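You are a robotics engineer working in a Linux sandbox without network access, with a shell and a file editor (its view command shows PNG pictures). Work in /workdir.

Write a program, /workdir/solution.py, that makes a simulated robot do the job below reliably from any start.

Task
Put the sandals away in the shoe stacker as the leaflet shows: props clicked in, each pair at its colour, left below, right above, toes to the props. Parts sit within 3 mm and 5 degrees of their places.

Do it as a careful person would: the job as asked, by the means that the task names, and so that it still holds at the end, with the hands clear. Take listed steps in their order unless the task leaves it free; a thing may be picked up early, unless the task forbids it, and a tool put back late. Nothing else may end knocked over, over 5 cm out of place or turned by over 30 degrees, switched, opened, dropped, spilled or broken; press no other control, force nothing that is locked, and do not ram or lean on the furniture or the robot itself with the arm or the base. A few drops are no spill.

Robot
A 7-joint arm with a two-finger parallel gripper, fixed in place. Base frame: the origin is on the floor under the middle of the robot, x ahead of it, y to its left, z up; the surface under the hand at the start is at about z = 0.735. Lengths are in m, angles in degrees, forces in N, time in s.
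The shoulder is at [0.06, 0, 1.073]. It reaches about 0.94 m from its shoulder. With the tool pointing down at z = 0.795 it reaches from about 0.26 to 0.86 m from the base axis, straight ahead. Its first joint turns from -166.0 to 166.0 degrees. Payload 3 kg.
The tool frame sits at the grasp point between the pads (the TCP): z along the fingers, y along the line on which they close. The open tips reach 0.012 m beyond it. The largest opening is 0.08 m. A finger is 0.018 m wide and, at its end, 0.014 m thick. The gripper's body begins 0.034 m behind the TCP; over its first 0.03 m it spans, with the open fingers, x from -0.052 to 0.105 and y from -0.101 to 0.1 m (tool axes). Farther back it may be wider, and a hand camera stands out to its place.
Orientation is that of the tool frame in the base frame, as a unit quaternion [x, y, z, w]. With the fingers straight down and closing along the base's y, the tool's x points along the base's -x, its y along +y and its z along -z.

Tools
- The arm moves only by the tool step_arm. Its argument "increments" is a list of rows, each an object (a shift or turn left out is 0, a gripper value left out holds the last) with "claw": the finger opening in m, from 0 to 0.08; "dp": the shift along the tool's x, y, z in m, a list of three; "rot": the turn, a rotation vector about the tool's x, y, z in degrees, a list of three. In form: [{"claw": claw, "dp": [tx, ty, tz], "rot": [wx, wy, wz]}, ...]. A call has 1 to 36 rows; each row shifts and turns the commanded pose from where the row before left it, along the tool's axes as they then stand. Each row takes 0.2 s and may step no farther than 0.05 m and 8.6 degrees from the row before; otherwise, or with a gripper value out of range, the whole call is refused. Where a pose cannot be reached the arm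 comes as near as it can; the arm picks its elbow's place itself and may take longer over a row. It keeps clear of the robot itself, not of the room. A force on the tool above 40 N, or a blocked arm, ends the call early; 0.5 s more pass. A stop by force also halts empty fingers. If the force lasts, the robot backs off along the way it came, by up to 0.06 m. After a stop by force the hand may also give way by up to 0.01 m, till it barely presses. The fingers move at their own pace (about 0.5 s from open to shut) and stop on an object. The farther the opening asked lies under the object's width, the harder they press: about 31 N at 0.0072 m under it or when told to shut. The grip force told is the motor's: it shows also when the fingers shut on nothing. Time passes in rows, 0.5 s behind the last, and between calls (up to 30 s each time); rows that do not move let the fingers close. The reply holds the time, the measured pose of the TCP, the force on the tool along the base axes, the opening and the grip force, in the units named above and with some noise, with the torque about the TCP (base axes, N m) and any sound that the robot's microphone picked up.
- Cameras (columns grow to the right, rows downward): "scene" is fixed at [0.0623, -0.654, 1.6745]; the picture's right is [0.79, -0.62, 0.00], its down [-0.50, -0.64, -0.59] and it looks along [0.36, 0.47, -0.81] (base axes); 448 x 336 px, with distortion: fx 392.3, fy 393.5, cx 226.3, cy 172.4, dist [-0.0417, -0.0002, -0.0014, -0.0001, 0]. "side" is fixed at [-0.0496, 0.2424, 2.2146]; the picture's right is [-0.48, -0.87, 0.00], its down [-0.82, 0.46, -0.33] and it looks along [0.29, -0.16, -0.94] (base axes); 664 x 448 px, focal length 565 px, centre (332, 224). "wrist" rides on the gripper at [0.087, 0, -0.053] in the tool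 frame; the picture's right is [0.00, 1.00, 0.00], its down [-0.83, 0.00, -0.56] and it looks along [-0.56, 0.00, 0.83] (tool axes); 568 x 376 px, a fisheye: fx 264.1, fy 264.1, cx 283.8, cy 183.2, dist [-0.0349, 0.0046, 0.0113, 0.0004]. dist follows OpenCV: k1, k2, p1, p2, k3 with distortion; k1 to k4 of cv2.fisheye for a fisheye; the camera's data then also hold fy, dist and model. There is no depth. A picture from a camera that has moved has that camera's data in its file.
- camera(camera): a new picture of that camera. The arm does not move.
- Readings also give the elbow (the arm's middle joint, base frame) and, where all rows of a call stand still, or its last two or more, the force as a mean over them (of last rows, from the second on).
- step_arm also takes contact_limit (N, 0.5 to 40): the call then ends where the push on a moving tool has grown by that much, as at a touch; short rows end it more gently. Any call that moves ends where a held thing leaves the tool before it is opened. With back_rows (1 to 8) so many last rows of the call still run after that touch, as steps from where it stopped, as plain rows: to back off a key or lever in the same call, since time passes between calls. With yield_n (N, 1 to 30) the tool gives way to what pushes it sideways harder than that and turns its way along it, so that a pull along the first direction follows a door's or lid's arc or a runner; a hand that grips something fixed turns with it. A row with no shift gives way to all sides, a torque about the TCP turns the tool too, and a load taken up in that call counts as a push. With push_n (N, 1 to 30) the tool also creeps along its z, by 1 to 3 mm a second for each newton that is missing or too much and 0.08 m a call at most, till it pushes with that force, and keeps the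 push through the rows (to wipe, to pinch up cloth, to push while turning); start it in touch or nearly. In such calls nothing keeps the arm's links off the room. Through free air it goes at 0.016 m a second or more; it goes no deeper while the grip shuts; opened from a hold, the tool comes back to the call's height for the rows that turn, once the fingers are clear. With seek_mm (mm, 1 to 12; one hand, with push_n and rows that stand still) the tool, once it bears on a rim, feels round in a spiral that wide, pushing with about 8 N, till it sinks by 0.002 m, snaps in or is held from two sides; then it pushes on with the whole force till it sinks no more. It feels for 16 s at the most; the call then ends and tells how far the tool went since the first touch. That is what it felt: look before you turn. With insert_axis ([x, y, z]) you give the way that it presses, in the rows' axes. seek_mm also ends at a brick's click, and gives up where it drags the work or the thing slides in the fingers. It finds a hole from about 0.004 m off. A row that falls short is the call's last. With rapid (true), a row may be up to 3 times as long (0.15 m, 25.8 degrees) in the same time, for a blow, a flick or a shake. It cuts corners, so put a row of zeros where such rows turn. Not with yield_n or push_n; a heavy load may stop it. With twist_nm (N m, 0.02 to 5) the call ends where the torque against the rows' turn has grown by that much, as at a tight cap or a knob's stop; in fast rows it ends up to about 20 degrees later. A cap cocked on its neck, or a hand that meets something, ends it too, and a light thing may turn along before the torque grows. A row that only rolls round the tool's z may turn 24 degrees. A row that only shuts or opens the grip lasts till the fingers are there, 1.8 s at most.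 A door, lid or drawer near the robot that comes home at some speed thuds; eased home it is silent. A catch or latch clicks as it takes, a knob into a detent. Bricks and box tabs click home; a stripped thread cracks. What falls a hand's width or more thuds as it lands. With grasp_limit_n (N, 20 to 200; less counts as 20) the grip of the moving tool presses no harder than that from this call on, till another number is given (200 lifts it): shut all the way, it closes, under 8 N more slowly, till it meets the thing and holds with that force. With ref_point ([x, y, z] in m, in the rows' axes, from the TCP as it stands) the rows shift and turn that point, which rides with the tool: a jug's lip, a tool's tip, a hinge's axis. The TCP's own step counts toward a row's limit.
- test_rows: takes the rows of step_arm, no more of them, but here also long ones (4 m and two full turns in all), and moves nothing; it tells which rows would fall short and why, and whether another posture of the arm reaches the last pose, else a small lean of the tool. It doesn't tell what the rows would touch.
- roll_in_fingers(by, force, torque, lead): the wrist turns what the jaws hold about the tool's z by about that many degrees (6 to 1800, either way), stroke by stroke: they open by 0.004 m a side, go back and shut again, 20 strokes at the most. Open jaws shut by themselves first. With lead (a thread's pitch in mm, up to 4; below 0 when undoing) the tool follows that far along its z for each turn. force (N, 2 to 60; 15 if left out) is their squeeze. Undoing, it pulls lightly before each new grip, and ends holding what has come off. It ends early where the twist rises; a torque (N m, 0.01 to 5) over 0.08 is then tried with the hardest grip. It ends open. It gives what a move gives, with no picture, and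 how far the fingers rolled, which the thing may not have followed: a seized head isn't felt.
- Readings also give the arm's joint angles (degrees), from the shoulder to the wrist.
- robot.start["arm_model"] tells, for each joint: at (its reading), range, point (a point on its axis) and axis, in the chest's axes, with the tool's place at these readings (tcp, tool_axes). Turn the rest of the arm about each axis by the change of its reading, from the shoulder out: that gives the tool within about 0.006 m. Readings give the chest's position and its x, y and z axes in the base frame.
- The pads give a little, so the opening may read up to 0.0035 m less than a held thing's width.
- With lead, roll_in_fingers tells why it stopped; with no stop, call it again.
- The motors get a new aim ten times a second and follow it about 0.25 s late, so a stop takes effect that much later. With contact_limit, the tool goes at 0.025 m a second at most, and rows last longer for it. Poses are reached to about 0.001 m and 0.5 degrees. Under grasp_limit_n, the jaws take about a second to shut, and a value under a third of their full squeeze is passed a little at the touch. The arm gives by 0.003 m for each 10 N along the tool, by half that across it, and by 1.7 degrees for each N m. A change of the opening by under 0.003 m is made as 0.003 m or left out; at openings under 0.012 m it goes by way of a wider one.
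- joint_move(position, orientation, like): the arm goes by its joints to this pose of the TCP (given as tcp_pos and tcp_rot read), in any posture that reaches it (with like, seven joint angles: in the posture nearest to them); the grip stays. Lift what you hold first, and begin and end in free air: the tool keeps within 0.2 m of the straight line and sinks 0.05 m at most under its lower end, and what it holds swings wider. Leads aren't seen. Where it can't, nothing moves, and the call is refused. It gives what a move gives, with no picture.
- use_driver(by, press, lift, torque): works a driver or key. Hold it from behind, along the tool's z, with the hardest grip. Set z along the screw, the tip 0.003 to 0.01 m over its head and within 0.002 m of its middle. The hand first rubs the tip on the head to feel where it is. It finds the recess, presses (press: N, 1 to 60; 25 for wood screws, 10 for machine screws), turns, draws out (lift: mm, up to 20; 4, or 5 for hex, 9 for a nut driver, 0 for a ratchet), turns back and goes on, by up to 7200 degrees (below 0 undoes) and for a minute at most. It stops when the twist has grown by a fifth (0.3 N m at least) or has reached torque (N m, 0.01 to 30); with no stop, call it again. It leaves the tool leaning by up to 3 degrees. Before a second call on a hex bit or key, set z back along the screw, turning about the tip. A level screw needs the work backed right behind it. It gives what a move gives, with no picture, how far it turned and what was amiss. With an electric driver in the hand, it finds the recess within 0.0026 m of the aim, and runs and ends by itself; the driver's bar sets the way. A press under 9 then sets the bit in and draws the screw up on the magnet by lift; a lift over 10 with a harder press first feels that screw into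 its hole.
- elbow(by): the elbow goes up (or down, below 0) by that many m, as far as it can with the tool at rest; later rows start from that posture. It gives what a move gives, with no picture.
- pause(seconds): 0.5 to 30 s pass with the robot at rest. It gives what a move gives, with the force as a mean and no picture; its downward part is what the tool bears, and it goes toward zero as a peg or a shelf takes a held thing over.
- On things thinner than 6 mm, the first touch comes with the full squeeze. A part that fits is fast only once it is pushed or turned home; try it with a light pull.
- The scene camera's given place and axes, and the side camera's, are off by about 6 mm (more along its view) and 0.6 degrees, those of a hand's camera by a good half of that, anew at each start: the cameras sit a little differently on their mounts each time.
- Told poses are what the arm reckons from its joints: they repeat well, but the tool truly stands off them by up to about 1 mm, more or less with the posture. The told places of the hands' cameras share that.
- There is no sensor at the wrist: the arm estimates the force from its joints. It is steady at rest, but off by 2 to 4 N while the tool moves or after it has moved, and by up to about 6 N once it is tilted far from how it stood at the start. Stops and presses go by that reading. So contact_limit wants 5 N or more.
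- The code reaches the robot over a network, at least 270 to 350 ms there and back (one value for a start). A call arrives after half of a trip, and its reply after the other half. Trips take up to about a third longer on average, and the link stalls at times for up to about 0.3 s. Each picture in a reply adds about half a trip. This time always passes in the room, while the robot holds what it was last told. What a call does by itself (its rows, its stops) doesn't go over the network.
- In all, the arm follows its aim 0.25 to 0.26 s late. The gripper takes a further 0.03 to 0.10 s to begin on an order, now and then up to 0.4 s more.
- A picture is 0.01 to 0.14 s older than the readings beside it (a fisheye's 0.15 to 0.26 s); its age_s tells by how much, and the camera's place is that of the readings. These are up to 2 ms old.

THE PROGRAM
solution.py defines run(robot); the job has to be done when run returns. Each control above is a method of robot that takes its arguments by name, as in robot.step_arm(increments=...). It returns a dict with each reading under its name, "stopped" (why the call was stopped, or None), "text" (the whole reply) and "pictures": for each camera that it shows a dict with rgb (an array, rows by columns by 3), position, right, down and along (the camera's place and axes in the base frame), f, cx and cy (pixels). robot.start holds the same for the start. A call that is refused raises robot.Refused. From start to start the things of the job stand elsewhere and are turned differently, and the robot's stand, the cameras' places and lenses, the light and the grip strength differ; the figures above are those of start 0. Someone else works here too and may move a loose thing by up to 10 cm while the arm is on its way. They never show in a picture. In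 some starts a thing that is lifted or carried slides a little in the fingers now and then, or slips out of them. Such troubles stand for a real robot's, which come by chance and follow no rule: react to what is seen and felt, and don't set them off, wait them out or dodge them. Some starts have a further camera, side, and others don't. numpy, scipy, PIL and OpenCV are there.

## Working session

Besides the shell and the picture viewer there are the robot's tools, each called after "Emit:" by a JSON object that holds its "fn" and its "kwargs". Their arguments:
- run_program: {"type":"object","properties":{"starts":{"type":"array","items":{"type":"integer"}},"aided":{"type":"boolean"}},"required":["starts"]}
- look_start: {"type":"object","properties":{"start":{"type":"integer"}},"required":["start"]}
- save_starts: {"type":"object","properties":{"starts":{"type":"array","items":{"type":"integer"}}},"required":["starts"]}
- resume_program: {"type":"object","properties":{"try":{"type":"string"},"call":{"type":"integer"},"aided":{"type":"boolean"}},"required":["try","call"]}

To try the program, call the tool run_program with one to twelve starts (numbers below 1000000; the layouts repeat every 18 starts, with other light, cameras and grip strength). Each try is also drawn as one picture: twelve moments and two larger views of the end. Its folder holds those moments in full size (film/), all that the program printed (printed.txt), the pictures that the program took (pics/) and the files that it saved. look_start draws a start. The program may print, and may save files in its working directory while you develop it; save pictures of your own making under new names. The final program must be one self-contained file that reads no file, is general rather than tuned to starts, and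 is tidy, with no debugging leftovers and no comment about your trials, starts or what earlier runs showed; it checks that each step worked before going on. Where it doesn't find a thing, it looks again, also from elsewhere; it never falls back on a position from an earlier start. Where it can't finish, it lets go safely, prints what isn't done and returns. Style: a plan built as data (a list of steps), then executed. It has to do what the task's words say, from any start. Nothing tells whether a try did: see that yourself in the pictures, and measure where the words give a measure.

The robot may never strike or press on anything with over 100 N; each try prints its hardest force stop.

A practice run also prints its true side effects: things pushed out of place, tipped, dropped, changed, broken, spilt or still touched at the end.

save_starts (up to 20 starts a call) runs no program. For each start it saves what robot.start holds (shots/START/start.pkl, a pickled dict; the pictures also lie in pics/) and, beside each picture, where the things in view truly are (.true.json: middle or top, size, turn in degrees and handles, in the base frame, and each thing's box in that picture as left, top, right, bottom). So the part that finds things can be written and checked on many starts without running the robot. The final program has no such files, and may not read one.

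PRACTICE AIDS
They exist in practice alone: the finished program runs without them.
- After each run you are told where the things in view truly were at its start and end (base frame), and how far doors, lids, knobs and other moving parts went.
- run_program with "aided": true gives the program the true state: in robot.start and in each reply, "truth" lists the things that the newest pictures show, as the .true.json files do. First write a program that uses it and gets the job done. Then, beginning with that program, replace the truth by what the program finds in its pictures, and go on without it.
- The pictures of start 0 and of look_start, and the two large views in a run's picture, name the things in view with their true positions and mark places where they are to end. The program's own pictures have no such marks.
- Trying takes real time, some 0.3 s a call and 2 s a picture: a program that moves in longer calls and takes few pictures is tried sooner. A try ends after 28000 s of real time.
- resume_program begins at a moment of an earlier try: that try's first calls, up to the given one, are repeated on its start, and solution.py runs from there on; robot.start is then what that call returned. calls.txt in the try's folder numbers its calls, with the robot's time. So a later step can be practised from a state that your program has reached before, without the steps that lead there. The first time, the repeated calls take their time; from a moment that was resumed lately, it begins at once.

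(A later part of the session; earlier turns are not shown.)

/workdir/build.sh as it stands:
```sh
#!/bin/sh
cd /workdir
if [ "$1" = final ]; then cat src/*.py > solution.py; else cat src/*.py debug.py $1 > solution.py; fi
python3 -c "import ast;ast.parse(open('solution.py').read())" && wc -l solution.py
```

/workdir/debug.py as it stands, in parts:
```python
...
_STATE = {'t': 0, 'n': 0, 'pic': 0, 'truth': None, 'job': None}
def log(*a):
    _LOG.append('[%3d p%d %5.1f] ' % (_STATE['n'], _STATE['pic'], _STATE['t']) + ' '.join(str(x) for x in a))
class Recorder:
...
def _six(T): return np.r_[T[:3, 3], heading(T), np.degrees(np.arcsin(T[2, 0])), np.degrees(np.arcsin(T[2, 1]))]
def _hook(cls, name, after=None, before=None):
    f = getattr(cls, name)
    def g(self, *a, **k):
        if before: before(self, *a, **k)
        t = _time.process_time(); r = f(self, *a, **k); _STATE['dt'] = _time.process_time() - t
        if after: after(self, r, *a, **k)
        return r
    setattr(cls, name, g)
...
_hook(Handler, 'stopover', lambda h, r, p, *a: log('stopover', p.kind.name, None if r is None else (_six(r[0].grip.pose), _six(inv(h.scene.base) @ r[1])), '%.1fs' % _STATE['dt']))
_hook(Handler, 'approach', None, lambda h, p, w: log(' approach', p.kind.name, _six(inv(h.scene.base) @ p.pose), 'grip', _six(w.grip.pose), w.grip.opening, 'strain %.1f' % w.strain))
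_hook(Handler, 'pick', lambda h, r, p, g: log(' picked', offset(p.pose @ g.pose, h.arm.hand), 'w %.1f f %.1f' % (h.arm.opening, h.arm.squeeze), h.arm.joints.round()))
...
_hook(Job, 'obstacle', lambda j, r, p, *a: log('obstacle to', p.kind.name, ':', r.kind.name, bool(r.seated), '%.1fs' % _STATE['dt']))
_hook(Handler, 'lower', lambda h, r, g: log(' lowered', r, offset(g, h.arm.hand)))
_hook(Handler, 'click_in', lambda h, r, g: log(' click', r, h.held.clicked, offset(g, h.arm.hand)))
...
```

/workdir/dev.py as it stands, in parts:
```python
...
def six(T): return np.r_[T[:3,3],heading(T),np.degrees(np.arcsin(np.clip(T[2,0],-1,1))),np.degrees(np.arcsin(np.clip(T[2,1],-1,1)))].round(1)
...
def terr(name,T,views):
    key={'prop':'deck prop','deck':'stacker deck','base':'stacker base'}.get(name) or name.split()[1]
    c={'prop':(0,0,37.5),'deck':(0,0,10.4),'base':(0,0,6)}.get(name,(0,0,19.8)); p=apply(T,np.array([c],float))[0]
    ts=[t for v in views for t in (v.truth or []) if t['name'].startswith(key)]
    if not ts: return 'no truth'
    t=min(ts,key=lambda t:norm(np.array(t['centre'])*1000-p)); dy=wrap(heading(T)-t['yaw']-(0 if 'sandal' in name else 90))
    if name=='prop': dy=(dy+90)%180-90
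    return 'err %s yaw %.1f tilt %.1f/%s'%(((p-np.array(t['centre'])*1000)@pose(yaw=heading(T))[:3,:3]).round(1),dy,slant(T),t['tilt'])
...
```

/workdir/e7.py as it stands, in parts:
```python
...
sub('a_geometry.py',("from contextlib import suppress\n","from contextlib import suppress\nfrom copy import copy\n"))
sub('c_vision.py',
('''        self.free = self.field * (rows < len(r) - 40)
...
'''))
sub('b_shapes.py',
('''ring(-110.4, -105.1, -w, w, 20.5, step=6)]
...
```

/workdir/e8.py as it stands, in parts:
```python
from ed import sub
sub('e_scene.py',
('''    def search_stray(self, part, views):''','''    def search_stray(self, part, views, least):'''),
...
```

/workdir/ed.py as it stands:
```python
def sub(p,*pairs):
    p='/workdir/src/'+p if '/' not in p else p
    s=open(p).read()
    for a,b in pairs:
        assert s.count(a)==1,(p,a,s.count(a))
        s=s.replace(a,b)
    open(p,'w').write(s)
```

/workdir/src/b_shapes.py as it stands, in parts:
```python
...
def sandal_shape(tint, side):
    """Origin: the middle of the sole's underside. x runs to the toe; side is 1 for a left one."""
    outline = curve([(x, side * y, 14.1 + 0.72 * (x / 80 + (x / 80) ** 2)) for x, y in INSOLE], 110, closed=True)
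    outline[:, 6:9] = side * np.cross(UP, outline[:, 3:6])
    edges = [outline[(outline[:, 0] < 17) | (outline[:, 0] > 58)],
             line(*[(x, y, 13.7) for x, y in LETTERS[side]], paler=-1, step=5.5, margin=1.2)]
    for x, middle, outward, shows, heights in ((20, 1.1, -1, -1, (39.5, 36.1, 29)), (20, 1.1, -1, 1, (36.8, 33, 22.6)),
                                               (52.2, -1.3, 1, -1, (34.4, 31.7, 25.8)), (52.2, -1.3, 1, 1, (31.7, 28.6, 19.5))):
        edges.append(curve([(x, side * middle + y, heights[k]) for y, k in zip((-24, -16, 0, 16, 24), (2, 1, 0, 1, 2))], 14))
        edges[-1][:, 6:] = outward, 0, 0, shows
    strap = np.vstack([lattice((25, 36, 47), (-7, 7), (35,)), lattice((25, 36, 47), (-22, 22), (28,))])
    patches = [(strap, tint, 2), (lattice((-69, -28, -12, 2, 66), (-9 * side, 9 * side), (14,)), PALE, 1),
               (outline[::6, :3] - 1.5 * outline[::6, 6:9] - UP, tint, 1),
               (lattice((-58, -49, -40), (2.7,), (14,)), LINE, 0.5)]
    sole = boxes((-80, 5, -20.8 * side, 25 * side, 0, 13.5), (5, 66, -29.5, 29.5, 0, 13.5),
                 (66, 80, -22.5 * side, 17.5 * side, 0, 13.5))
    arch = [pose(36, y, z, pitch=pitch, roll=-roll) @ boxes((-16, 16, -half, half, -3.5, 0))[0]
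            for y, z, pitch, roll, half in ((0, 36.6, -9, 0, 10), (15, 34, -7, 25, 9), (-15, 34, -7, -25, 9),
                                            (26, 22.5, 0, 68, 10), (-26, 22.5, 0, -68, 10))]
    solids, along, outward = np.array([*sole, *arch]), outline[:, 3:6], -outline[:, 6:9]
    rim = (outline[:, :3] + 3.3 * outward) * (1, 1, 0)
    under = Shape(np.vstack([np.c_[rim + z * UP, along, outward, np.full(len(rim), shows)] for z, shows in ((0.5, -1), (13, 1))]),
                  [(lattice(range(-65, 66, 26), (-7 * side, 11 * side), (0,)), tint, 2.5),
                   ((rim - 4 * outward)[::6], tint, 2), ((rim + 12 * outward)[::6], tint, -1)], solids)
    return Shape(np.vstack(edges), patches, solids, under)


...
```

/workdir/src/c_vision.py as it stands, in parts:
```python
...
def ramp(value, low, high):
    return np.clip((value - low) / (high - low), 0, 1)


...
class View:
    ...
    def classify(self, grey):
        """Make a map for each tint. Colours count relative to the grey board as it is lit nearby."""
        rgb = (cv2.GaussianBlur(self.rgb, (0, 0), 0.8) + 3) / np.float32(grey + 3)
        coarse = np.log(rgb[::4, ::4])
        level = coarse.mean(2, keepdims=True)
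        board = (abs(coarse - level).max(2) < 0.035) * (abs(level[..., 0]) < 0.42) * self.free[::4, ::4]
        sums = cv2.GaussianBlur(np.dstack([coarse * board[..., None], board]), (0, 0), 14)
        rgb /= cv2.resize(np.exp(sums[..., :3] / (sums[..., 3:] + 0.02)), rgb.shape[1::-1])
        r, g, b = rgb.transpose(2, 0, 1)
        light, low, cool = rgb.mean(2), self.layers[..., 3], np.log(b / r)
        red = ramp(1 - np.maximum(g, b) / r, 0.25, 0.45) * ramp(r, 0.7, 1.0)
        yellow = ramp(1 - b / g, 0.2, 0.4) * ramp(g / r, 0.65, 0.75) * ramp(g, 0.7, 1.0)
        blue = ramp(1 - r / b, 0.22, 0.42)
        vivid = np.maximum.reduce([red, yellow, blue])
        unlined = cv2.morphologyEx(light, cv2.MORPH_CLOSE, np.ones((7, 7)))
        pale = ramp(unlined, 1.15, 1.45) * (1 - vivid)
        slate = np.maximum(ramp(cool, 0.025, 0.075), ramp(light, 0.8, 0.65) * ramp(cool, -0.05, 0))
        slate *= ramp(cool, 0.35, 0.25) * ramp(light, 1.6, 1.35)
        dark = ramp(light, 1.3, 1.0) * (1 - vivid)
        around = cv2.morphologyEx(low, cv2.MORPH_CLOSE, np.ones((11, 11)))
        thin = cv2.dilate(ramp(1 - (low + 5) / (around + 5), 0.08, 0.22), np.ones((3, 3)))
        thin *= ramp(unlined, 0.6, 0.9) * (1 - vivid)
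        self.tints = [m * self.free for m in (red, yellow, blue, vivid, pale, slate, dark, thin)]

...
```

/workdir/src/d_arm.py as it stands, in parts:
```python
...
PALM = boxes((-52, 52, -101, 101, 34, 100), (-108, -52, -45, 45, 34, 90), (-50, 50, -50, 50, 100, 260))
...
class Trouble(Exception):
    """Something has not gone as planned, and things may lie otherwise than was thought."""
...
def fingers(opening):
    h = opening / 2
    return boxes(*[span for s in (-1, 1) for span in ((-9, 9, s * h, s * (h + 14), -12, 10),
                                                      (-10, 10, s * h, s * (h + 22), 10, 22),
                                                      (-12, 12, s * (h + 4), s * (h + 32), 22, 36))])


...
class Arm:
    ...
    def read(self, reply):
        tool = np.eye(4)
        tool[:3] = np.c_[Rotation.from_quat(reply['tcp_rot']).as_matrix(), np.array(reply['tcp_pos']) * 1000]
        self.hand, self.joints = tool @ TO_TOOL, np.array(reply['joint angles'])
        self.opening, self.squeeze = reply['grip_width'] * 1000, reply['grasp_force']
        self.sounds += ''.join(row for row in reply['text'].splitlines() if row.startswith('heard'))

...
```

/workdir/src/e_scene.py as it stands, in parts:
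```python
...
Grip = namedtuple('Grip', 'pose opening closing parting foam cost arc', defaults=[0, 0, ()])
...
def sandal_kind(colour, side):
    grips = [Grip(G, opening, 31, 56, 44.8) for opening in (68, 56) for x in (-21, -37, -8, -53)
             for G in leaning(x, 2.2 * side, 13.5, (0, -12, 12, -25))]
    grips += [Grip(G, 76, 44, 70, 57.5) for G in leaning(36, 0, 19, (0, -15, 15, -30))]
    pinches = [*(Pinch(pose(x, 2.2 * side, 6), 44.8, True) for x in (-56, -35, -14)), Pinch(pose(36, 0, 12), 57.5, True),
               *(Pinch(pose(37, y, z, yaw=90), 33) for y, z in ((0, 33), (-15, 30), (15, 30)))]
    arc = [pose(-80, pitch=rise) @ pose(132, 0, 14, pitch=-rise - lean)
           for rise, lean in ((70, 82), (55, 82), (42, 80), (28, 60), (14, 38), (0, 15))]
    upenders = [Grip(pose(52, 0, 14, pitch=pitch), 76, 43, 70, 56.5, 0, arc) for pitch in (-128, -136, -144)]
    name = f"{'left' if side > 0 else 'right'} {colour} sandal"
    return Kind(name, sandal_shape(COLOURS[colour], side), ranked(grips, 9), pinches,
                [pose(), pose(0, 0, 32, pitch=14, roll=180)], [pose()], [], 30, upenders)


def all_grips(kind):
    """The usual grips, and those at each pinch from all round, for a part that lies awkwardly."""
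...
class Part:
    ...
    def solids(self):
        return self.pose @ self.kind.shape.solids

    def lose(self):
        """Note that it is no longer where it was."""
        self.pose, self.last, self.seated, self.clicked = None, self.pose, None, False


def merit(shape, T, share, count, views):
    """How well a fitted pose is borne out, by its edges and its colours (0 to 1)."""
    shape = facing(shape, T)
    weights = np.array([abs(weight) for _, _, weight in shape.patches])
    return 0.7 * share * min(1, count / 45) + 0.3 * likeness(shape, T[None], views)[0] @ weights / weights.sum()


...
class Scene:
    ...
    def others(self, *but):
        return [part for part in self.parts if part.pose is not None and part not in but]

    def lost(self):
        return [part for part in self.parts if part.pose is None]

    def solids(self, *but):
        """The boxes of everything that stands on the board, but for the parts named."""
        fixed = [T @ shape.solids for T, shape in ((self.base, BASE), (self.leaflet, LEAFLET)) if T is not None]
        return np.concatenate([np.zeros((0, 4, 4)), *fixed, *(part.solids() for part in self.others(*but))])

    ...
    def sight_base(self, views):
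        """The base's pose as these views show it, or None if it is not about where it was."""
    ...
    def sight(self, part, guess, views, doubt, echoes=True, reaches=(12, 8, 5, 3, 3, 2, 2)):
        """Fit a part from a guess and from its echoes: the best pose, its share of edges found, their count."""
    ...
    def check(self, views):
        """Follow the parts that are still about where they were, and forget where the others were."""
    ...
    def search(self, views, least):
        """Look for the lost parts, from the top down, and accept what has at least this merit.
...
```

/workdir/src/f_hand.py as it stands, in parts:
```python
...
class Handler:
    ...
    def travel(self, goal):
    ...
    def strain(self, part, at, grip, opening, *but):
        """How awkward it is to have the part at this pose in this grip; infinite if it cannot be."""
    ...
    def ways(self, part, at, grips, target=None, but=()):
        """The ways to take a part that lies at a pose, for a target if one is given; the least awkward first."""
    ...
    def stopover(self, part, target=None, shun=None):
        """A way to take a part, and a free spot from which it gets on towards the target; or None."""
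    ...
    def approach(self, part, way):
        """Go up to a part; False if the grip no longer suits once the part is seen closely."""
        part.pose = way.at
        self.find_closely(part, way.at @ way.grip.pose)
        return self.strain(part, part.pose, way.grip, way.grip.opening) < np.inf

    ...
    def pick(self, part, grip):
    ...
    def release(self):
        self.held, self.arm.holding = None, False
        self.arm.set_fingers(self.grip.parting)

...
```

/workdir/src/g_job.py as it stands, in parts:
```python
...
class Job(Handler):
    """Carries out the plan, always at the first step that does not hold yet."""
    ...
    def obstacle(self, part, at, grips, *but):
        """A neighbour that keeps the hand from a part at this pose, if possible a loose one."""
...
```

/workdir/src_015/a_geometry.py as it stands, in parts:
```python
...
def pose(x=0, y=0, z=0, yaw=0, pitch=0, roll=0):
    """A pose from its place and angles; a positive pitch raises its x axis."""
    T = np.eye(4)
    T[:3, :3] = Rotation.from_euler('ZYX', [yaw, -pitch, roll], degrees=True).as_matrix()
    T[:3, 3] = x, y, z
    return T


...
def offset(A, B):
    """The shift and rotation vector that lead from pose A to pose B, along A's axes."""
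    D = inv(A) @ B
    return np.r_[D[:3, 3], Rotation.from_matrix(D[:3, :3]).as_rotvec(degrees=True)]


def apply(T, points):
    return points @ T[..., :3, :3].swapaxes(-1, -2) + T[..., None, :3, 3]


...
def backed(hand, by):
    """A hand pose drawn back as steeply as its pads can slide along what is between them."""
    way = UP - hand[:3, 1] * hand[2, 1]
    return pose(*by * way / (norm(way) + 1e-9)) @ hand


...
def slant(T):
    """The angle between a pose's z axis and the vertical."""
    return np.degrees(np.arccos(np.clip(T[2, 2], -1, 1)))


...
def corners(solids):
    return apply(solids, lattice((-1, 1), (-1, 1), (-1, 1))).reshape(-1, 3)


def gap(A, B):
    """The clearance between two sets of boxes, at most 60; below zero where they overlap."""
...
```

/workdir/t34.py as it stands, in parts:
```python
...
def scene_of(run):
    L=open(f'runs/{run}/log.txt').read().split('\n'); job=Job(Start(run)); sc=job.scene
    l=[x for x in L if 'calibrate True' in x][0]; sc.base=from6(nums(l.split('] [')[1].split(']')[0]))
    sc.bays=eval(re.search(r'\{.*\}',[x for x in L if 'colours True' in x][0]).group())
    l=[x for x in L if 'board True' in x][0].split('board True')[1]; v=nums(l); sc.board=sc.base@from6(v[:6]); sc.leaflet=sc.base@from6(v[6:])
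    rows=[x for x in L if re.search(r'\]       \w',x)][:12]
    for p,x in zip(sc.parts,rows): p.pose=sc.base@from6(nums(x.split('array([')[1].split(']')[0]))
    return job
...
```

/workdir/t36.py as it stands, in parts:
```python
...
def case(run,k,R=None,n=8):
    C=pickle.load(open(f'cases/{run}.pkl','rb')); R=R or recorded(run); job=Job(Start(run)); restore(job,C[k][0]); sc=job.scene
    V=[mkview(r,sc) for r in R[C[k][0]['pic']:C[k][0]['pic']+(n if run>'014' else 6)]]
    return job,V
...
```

View /workdir/v/a.png

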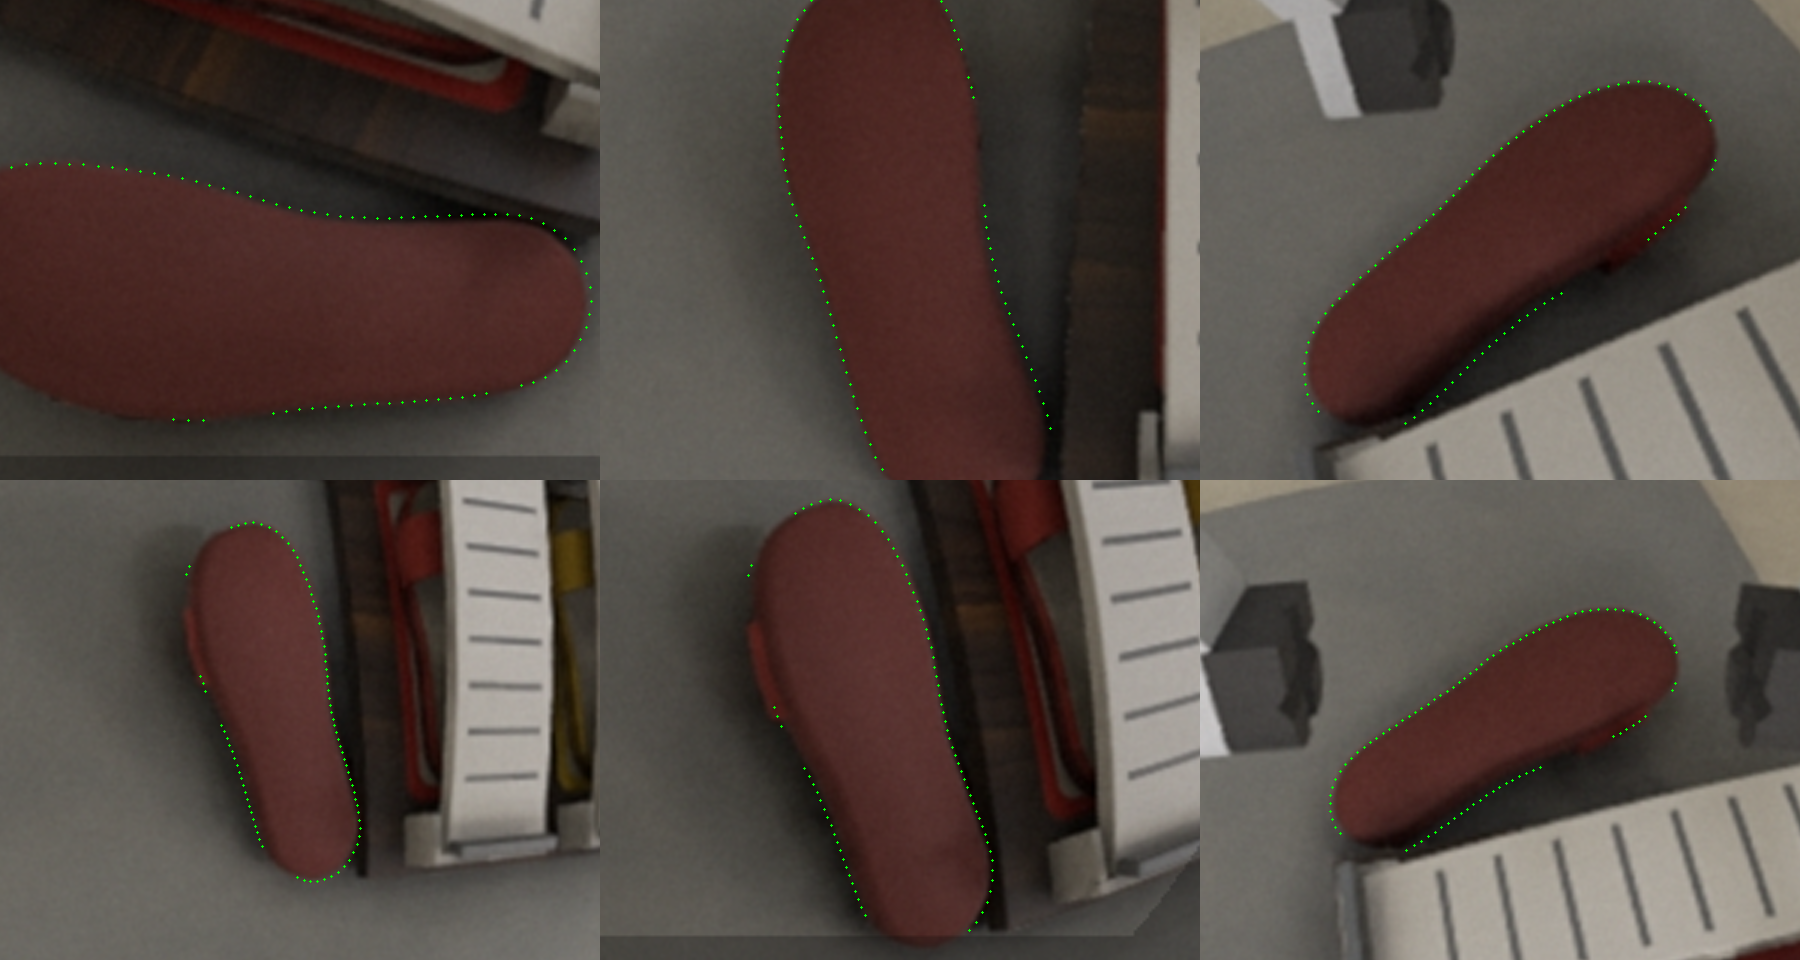

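```bash
cd /workdir; export OMP_NUM_THREADS=1; cat > e_tmp.py <<'EOF'
from ed import sub
sub('b_shapes.py',("((0.5, -1), (13, 1))","((0.5, -1), (9, 1))"),("3.3 * outward","3 * outward"))
sub('c_vision.py',("ramp(r, 0.7, 1.0)","ramp(r, 0.5, 0.8)"))
sub('e_scene.py',("pose(0, 0, 32, pitch=14, roll=180)","pose(0, 0, 32.5, pitch=14, roll=180)"))
EOF
python3 e_tmp.py; cat > t42.py <<'EOF'
from t36 import *
job,V=case('016_start79',4,n=11); sc=job.scene
sc.sight_base(V); sc.check(V); p=sc.lost()[0]
t=time.process_time(); sc.search(V,0.55); print(time.process_time()-t)
print(six(inv(sc.base)@p.pose),slant(p.pose),terr(p.kind.name,p.pose,V))
for v in [V]+[[x] for x in V[:8]]:
    T,sh,n=sc.sight(p,p.pose,v,(2,2,2,2,2,2)); print('%.2f %d %.2f'%(sh,n,merit(p.kind.shape,T,sh,n,v)),offset(p.pose,T))
for _ in range(6):
    t=time.process_time(); f=job.stopover(p); print(time.process_time()-t)
    if not f:
        o=job.obstacle(p,p.pose,all_grips(p.kind)); g=job.stopover(o,shun=p.solids()); print('obstacle',o.kind.name,six(inv(sc.base)@g[1])); o.pose,o.seated=g[1],None; continue
    print(f[0].strain,six(f[0].grip.pose),slant(f[0].grip.pose),bool(f[0].grip.arc),six(inv(sc.base)@f[1]),slant(f[1]))
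    p.pose=f[1]
    if slant(p.pose)<5: break
EOF
python3 t42.py
```

```text
9.081770472
[ -40.9  199.7   15.6 -158.4   14.4   -5.4] 164.63436269144668 err [-1.5 -2.  -2.2] yaw -178.4 tilt 164.6/165
0.70 722 0.74 [-0.    0.01  0.11  0.32  0.07  0.05]
0.47 91 0.60 [ 0.    0.12 -0.09 -0.05  0.08 -0.  ]
0.71 100 0.78 [ 0.36 -0.11  0.32 -0.09 -0.39  0.01]
0.94 86 0.90 [ 0.25 -0.46  0.84 -0.07  0.07  0.09]
0.35 81 0.47 [-0.27  2.06 -1.43 -0.68 -1.24 -1.79]
0.35 78 0.48 [-0.32  1.87 -1.81 -0.74 -1.58 -1.53]
0.91 86 0.89 [ 0.46 -0.21  0.3   0.38 -0.12 -0.23]
0.98 87 0.95 [-0.14 -0.09  0.29  0.24 -0.16 -0.07]
0.81 82 0.82 [ 0.42 -0.22  0.04  0.26 -0.42 -0.39]
0.7710029670000011
obstacle deck [-89.3 325.2 -14.4  30.    0.    0. ]
6.067331223
6.785042739061558 [ 52.   0.  14.  -0. -36.   0.] 144.0 True [-89.3 225.2 -14.4  30.    0.    0. ] 0.021866674351461057
```

```bash
cd /workdir; cat > flip.py <<'EOF'


# ======== development only: lays sandals sole up on purpose, to exercise turning them over
MOST_MISHAPS = 14
_attempt = Job.attempt
_FLIPPED = set()
def _flip_attempt(self, step):
    if 'sandal' in step.part and step.part not in _FLIPPED and step.part in ('left yellow sandal', 'left blue sandal', 'right red sandal', 'right blue sandal'):
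        _FLIPPED.add(step.part)
        part = [p for p in self.scene.others() if p.kind.name == step.part][0]
        G = pose(52, 0, 14, pitch=-42)
        end = pose(-80, 0, 13, pitch=-42) @ pose(80, 0, -16) @ G
        way = next(self.ways(part, part.pose, [Grip(G, 76, 43, 76, 56.5)]), None)
        spots = self.spots(part, part.kind.rests[1], [part.pose])
        rng = np.random.default_rng(len(_FLIPPED)); rng.shuffle(spots)
        spot = way and next((s for s in spots if self.strain(part, s, way.grip._replace(pose=end), 76) < 2), None)
        if spot is not None and self.approach(part, way):
            log('FLIP', step.part, _six(inv(self.scene.base) @ spot))
            self.pick(part, way.grip); self.travel(spot @ end); self.release(); part.pose = spot; part.lose()
            raise Trouble('flipped on purpose')
        log('NO FLIP', step.part, way is not None)
    return _attempt(self, step)
Job.attempt = _flip_attempt
def _tilts(h, *a):
    seen = {}
    for v in _STATE.pop('truths', []):
        for t in v: seen[t['name'], tuple(np.round(t['centre'], 2))] = t
    for t in seen.values():
        if t['tilt'] > 16: log('TILTED', t['name'], t['tilt'], apply(inv(h.scene.base), np.array([t['centre']]) * 1000)[0], t['yaw'], t['foot_top_z'])
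_hook(Handler, 'look', lambda h, v: _STATE.setdefault('truths', []).append(_STATE['truth'] or []))
_hook(Handler, 'survey', _tilts, lambda h: _STATE.pop('truths', None))
EOF
python3 - <<'EOF'
s=open('debug.py').read()
s=s.replace("_hook(Handler, 'lower',","_hook(Handler, 'set_down', lambda h, r, s: log(' set down'), lambda h, s: log(' setting down', h.held.kind.name, 'arc' if h.grip.arc else ''))\n_hook(Handler, 'lower',")
s=s.replace("_six(w.grip.pose), w.grip.opening,","_six(w.grip.pose), 'lean %.0f' % slant(w.at @ w.grip.pose), w.grip.opening,")
open('debug.py','w').write(s)
EOF
./build.sh flip.py
```

```text
1668 solution.py
```

Emit:
{"fn": "run_program", "kwargs": {"starts": [92,95,97,100], "aided": true}}

```text
start 92: the program ran to its end; ended at 553 s after 299 calls; force stops 0; side effects: none; picture: runs/017_start92/film.png
truly, at the start (base frame, m): red beach sandal middle [0.594, -0.42, 0.763], turned -84.0 degrees; stacker deck middle [0.497, 0.208, 0.753], turned -90.0 degrees; red beach sandal middle [0.447, 0.425, 0.763], turned 117.0 degrees; yellow beach sandal middle [0.29, 0.342, 0.763], turned -78.0 degrees; stacker deck middle [0.317, 0.032, 0.753], turned -180.0 degrees; yellow beach sandal middle [0.323, -0.385, 0.763], turned 65.0 degrees; blue beach sandal middle [0.562, 0.35, 0.763], turned -88.0 degrees; stacker deck middle [0.497, -0.224, 0.753], turned -90.0 degrees; blue beach sandal middle [0.447, -0.366, 0.763], turned 91.0 degrees; deck prop middle [0.317, 0.204, 0.78], turned 0.0 degrees; deck prop middle [0.317, -0.143, 0.78], turned 0.0 degrees; deck prop middle [0.317, -0.218, 0.78], turned 0.0 degrees; stacker base middle [0.497, -0.008, 0.763], turned -90.0 degrees; grey work board middle [0.447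, -0.008, 0.739], turned -90.0 degrees; stacker leaflet middle [0.74, 0.02, 0.868], turned -92.0 degrees
truly, at the end (base frame, m): red beach sandal middle [0.496, 0.092, 0.777], turned 0.0 degrees; stacker deck middle [0.498, 0.092, 0.811], turned -90.0 degrees; red beach sandal middle [0.474, 0.093, 0.825], turned 1.0 degrees; yellow beach sandal middle [0.497, -0.009, 0.777], turned 0.0 degrees; stacker deck middle [0.497, -0.008, 0.811], turned -90.0 degrees; yellow beach sandal middle [0.474, -0.007, 0.825], turned 1.0 degrees; blue beach sandal middle [0.497, -0.108, 0.777], turned 0.0 degrees; stacker deck middle [0.497, -0.108, 0.811], turned -90.0 degrees; blue beach sandal middle [0.475, -0.108, 0.825], turned 0.0 degrees; deck prop middle [0.597, 0.092, 0.795], turned -90.0 degrees; deck prop middle [0.597, -0.008, 0.795], turned 90.0 degrees; deck prop middle [0.597, -0.108, 0.795], turned 90.0 degrees; stacker base middle [0.497, -0.008, 0.763], turned -90.0 degrees; grey work board middle [0.447, -0.008, 0.739], turned -90.0 degrees
calls 299 pics 66 time 552.7

start 95: the program ran to its end; ended at 693 s after 362 calls; force stops 0; side effects: none; picture: runs/017_start95/film.png
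truly, at the start (base frame, m): red beach sandal middle [0.62, -0.324, 0.763], turned -99.0 degrees; stacker deck middle [0.547, 0.258, 0.753], turned -90.0 degrees; red beach sandal middle [0.486, 0.37, 0.763], turned 32.0 degrees; yellow beach sandal middle [0.34, 0.462, 0.763], turned 96.0 degrees; stacker deck middle [0.366, 0.098, 0.753], turned 5.0 degrees; yellow beach sandal middle [0.398, -0.35, 0.763], turned 82.0 degrees; blue beach sandal middle [0.627, 0.381, 0.763], turned 90.0 degrees; stacker deck middle [0.547, -0.174, 0.753], turned -90.0 degrees; blue beach sandal middle [0.497, -0.316, 0.763], turned 91.0 degrees; deck prop middle [0.367, 0.254, 0.78], turned 0.0 degrees; deck prop middle [0.367, -0.093, 0.78], turned 0.0 degrees; deck prop middle [0.367, -0.168, 0.78], turned 0.0 degrees; grey work board middle [0.497, 0.042, 0.739], turned -90.0 degrees; stacker base middle [0.547, 0.042, 0.763], turned -90.0 degrees
truly, at the end (base frame, m): red beach sandal middle [0.545, 0.143, 0.777], turned 0.0 degrees; stacker deck middle [0.547, 0.143, 0.811], turned -90.0 degrees; red beach sandal middle [0.525, 0.142, 0.825], turned 1.0 degrees; yellow beach sandal middle [0.545, 0.041, 0.777], turned -2.0 degrees; stacker deck middle [0.548, 0.043, 0.811], turned -90.0 degrees; yellow beach sandal middle [0.524, 0.043, 0.825], turned 1.0 degrees; blue beach sandal middle [0.546, -0.059, 0.777], turned -2.0 degrees; stacker deck middle [0.547, -0.059, 0.811], turned -90.0 degrees; blue beach sandal middle [0.526, -0.058, 0.825], turned -1.0 degrees; deck prop middle [0.647, 0.142, 0.795], turned -90.0 degrees; deck prop middle [0.647, 0.042, 0.795], turned 90.0 degrees; deck prop middle [0.648, -0.058, 0.795], turned 90.0 degrees; stacker base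 middle [0.547, 0.042, 0.763], turned -90.0 degrees; grey work board middle [0.497, 0.042, 0.739], turned -90.0 degrees
Looking again: it slipped out of the fingers
calls 362 pics 83 time 692.0

start 97: the program ran to its end; ended at 519 s after 285 calls; force stops 0; side effects: none; picture: runs/017_start97/film.png
truly, at the start (base frame, m): red beach sandal middle [0.612, -0.266, 0.763], turned 94.0 degrees; stacker deck middle [0.547, 0.308, 0.753], turned -90.0 degrees; red beach sandal middle [0.503, 0.527, 0.763], turned 101.0 degrees; yellow beach sandal middle [0.39, 0.533, 0.763], turned 81.0 degrees; stacker deck middle [0.371, 0.158, 0.753], turned -7.0 degrees; yellow beach sandal middle [0.382, -0.266, 0.763], turned 88.0 degrees; blue beach sandal middle [0.612, 0.45, 0.763], turned -88.0 degrees; stacker deck middle [0.547, -0.124, 0.753], turned -90.0 degrees; blue beach sandal middle [0.497, -0.266, 0.763], turned 91.0 degrees; deck prop middle [0.367, 0.304, 0.78], turned 0.0 degrees; deck prop middle [0.367, -0.043, 0.78], turned 0.0 degrees; deck prop middle [0.367, -0.118, 0.78], turned 0.0 degrees
truly, at the end (base frame, m): red beach sandal middle [0.547, 0.193, 0.777], turned 0.0 degrees; stacker deck middle [0.548, 0.194, 0.811], turned -90.0 degrees; red beach sandal middle [0.524, 0.193, 0.825], turned 1.0 degrees; yellow beach sandal middle [0.547, 0.094, 0.777], turned 0.0 degrees; stacker deck middle [0.548, 0.094, 0.811], turned -90.0 degrees; yellow beach sandal middle [0.525, 0.093, 0.825], turned 1.0 degrees; blue beach sandal middle [0.548, -0.007, 0.777], turned 0.0 degrees; stacker deck middle [0.549, -0.006, 0.811], turned -90.0 degrees; blue beach sandal middle [0.526, -0.007, 0.825], turned 1.0 degrees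; deck prop middle [0.648, 0.194, 0.795], turned -90.0 degrees; deck prop middle [0.648, 0.094, 0.795], turned -90.0 degrees; deck prop middle [0.649, -0.006, 0.795], turned 90.0 degrees; stacker base middle [0.548, 0.093, 0.763], turned -90.0 degrees; grey work board middle [0.497, 0.092, 0.739], turned -90.0 degrees
calls 285 pics 65 time 518.0

start 100: the program ran to its end; ended at 591 s after 317 calls; force stops 0; side effects: none; picture: runs/017_start100/film.png
truly, at the start (base frame, m): red beach sandal middle [0.666, 0.248, 0.763], turned 130.0 degrees; stacker deck middle [0.204, 0.64, 0.753], turned -45.0 degrees; red beach sandal middle [0.069, 0.705, 0.763], turned -42.0 degrees; yellow beach sandal middle [-0.013, 0.623, 0.763], turned -47.0 degrees; stacker deck middle [0.202, 0.388, 0.753], turned -135.0 degrees; yellow beach sandal middle [0.559, 0.098, 0.763], turned -41.0 degrees; blue beach sandal middle [0.222, 0.845, 0.759], turned -23.0 degrees; stacker deck middle [0.51, 0.334, 0.753], turned -45.0 degrees; blue beach sandal middle [0.575, 0.199, 0.763], turned 136.0 degrees; deck prop middle [0.08, 0.51, 0.78], turned 45.0 degrees; deck prop middle [0.325, 0.264, 0.78], turned 45.0 degrees; deck prop middle [0.378, 0.211, 0.78], turned 45.0 degrees; stacker base middle [0.357, 0.487, 0.763], turned -45.0 degrees; grey work board middle [0.322, 0.452, 0.739], turned -45.0 degrees; stacker leaflet middle [0.598, 0.612, 0.868], turned -41.0 degrees
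truly, at the end (base frame, m): red beach sandal middle [0.288, 0.558, 0.777], turned 45.0 degrees; stacker deck middle [0.287, 0.558, 0.811], turned -45.0 degrees; red beach sandal middle [0.27, 0.543, 0.825], turned 46.0 degrees; yellow beach sandal middle [0.357, 0.487, 0.777], turned 44.0 degrees; stacker deck middle [0.358, 0.487, 0.811], turned -45.0 degrees; yellow beach sandal middle [0.34, 0.471, 0.825], turned 46.0 degrees; blue beach sandal middle [0.427, 0.416, 0.777], turned 44.0 degrees; stacker deck middle [0.428, 0.416, 0.811], turned -45.0 degrees; blue beach sandal middle [0.412, 0.4, 0.825], turned 45.0 degrees; deck prop middle [0.358, 0.629, 0.795], turned -45.0 degrees; deck prop middle [0.429, 0.558, 0.795], turned -45.0 degrees; deck prop middle [0.499, 0.487, 0.795], turned -45.0 degrees; stacker base middle [0.358, 0.487, 0.763], turned -45.0 degrees; grey work board middle [0.322, 0.452, 0.739], turned -45.0 degrees; stacker leaflet middle [0.598, 0.612, 0.868], turned -41.0 degrees
calls 317 pics 69 time 590.4
```

```bash
cd /workdir; grep -h "FLIP" runs/017*/log.txt; export OMP_NUM_THREADS=1; cat > t43.py <<'EOF'
from t34 import *
job=scene_of('017_start97'); sc=job.scene
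for part in sc.parts[6:]:
    for p in (-25,-30,-35,-42):
        G=pose(52,0,14,pitch=p); body=np.concatenate([PALM,fingers(76)]); hand=part.pose@G
        print(part.kind.name,p,job.strain(part,part.pose,Grip(G,76,43,76,56.5),76), [round(gap(backed(hand,h)@body,part.solids()),1) for h in (0,15,35)], round(corners(hand@body)[:,2].min()-743,1))
EOF
python3 t43.py
```

```text
[ 92 p21 175.7] NO FLIP left yellow sandal False
[134 p30 249.7] NO FLIP left blue sandal False
[253 p53 481.1] NO FLIP right red sandal True
[273 p57 517.1] NO FLIP right blue sandal True
[ 93 p21 173.2] NO FLIP left yellow sandal False
[136 p29 261.2] NO FLIP left blue sandal False
[236 p50 442.5] NO FLIP right red sandal False
[256 p54 480.8] NO FLIP right blue sandal False
[ 91 p21 177.7] NO FLIP left yellow sandal False
[131 p29 252.1] NO FLIP left blue sandal False
[299 p67 584.1] NO FLIP right red sandal True
[319 p71 617.8] NO FLIP right blue sandal False
[ 89 p21 173.8] NO FLIP left yellow sandal False
[127 p29 242.6] NO FLIP left blue sandal False
[222 p49 411.2] NO FLIP right red sandal False
[242 p53 445.8] NO FLIP right blue sandal True
left yellow sandal -25 inf [np.float64(8.3), np.float64(8.5), np.float64(14.8)] -2.3
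left yellow sandal -30 inf [np.float64(8.3), np.float64(8.3), np.float64(14.8)] -2.5
left yellow sandal -35 inf [np.float64(8.3), np.float64(8.3), np.float64(14.8)] -2.6
left yellow sandal -42 inf [np.float64(8.3), np.float64(8.3), np.float64(14.8)] -2.5
right yellow sandal -25 inf [np.float64(8.3), np.float64(8.5), np.float64(14.8)] -1.0
right yellow sandal -30 inf [np.float64(8.3), np.float64(8.3), np.float64(14.8)] -1.2
right yellow sandal -35 inf [np.float64(8.3), np.float64(8.3), np.float64(14.8)] -1.3
right yellow sandal -42 inf [np.float64(8.3), np.float64(8.3), np.float64(14.8)] -1.3
left red sandal -25 4.807961174588487 [np.float64(8.3), np.float64(8.5), np.float64(14.8)] 0.1
left red sandal -30 5.522475683693709 [np.float64(8.3), np.float64(8.3), np.float64(14.8)] -0.1
left red sandal -35 5.869865439163205 [np.float64(8.3), np.float64(8.3), np.float64(14.8)] -0.2
left red sandal -42 inf [np.float64(8.3), np.float64(8.3), np.float64(14.8)] -0.1
right red sandal -25 inf [np.float64(8.3), np.float64(8.5), np.float64(14.8)] -0.9
right red sandal -30 inf [np.float64(8.3), np.float64(8.3), np.float64(14.8)] -1.1
right red sandal -35 inf [np.float64(8.3), np.float64(8.3), np.float64(14.8)] -1.2
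right red sandal -42 inf [np.float64(8.3), np.float64(8.3), np.float64(14.8)] -1.1
left blue sandal -25 8.077763164855718 [np.float64(8.3), np.float64(8.5), np.float64(14.8)] -1.0
left blue sandal -30 8.789355861543998 [np.float64(8.3), np.float64(8.3), np.float64(14.8)] -1.2
left blue sandal -35 inf [np.float64(8.3), np.float64(8.3), np.float64(14.8)] -1.3
left blue sandal -42 inf [np.float64(8.3), np.float64(8.3), np.float64(14.8)] -1.2
right blue sandal -25 8.109364241768601 [np.float64(8.3), np.float64(8.5), np.float64(14.8)] -0.7
right blue sandal -30 inf [np.float64(8.3), np.float64(8.3), np.float64(14.8)] -0.9
right blue sandal -35 inf [np.float64(8.3), np.float64(8.3), np.float64(14.8)] -1.0
right blue sandal -42 inf [np.float64(8.3), np.float64(8.3), np.float64(14.8)] -1.0
```

```bash
cd /workdir; python3 - <<'EOF'
s=open('flip.py').read()
a=s.index("        G = pose(52"); b=s.index("        if spot is not None")
s=s[:a]+"""        way, spot = _flip_plan(self, part, len(_FLIPPED))
"""+s[b:]
s=s.replace("self.travel(spot @ end)","self.travel(spot @ _END @ way.grip.pose)")
s=s.replace("def _flip_attempt","""_END = pose(70, 0, 22) @ pose(pitch=-60) @ pose(roll=180) @ pose(-80)
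def _flip_plan(self, part, seed):
    side = 1 if part.kind.name.startswith('left') else -1
    grips = [Grip(pose(-53, 2.2 * side, 16, pitch=p) @ pose(yaw=y), 68, 31, 68, 44.8, -p / 10) for p in (30, 25, 18, 10) for y in (0, 180)]
    spots = self.spots(part, pose(), [part.pose]); np.random.default_rng(seed).shuffle(spots)
    for way in self.ways(part, part.pose, grips):
        for s in spots:
            if self.strain(part, s @ _END, way.grip, 68) < 2: return way, s
    return None, None
def _flip_attempt""")
open('flip.py','w').write(s)
EOF
export OMP_NUM_THREADS=1; cat > t43.py <<'EOF'
from t34 import *
s=open('flip.py').read(); exec(s[s.index('_END ='):s.index('def _flip_attempt')])
for r in ('017_start97','017_start92'):
  job=scene_of(r); sc=job.scene
  for part in sc.parts[6:]:
    w,s=_flip_plan(job,part,1); print(part.kind.name,w and (six(w.grip.pose),six(inv(sc.base)@s),slant(s@_END@w.grip.pose),corners(s@_END@part.kind.shape.solids)[:,2].min()-743))
EOF
python3 t43.py; ./build.sh flip.py
```

```text
left yellow sandal (array([-53. ,   2.2,  16. ,  -0. ,  10. ,   0. ]), array([-108.9,  325.7,  -14.5,  -30. ,    0. ,    0. ]), np.float64(110.00000000000001), np.float64(15.950000000000045))
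right yellow sandal (array([-53. ,  -2.2,  16. ,  -0. ,  25. ,   0. ]), array([-148.9, -324.3,  -14.5,   90. ,    0. ,    0. ]), np.float64(95.00000000000001), np.float64(15.950000000000045))
left red sandal (array([-53. ,   2.2,  16. , 180. , -30. ,  -0. ]), array([-128.9,  275.7,  -14.5,  180. ,    0. ,    0. ]), np.float64(90.00000000000003), np.float64(15.950000000000045))
right red sandal (array([-53. ,  -2.2,  16. ,  -0. ,  10. ,   0. ]), array([-48.9, 375.7, -14.5,  -0. ,   0. ,   0. ]), np.float64(110.00000000000001), np.float64(15.950000000000045))
left blue sandal (array([-53. ,   2.2,  16. ,  -0. ,  10. ,   0. ]), array([-28.9, 300.7, -14.5,  -0. ,   0. ,   0. ]), np.float64(110.00000000000001), np.float64(15.950000000000045))
right blue sandal (array([-53. ,  -2.2,  16. ,  -0. ,  25. ,   0. ]), array([ -48.9, -349.3,  -14.5, -120. ,    0. ,    0. ]), np.float64(95.00000000000001), np.float64(15.950000000000045))
left yellow sandal (array([-53. ,   2.2,  16. , 180. , -30. ,  -0. ]), array([-88.7, 325.4, -14.5, 180. ,   0. ,   0. ]), np.float64(90.00000000000003), np.float64(15.950000000000045))
right yellow sandal (array([-53. ,  -2.2,  16. ,  -0. ,  25. ,   0. ]), array([-168.7, -349.6,  -14.5,   90. ,    0. ,    0. ]), np.float64(95.00000000000001), np.float64(15.950000000000045))
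left red sandal (array([-53. ,   2.2,  16. , 180. , -25. ,  -0. ]), array([-88.7, 350.4, -14.5, 120. ,   0. ,   0. ]), np.float64(95.00000000000001), np.float64(15.950000000000045))
right red sandal (array([-53. ,  -2.2,  16. , 180. , -18. ,  -0. ]), array([-88.7, 375.4, -14.5, 180. ,   0. ,   0. ]), np.float64(102.00000000000001), np.float64(15.950000000000045))
left blue sandal (array([-53. ,   2.2,  16. , 180. , -18. ,  -0. ]), array([-88.7, 350.4, -14.5, 120. ,   0. ,   0. ]), np.float64(102.00000000000001), np.float64(15.950000000000045))
right blue sandal (array([-53. ,  -2.2,  16. ,  -0. ,  30. ,   0. ]), array([  -8.7, -324.6,  -14.5,   30. ,    0. ,    0. ]), np.float64(90.00000000000003), np.float64(15.950000000000045))
1672 solution.py
```

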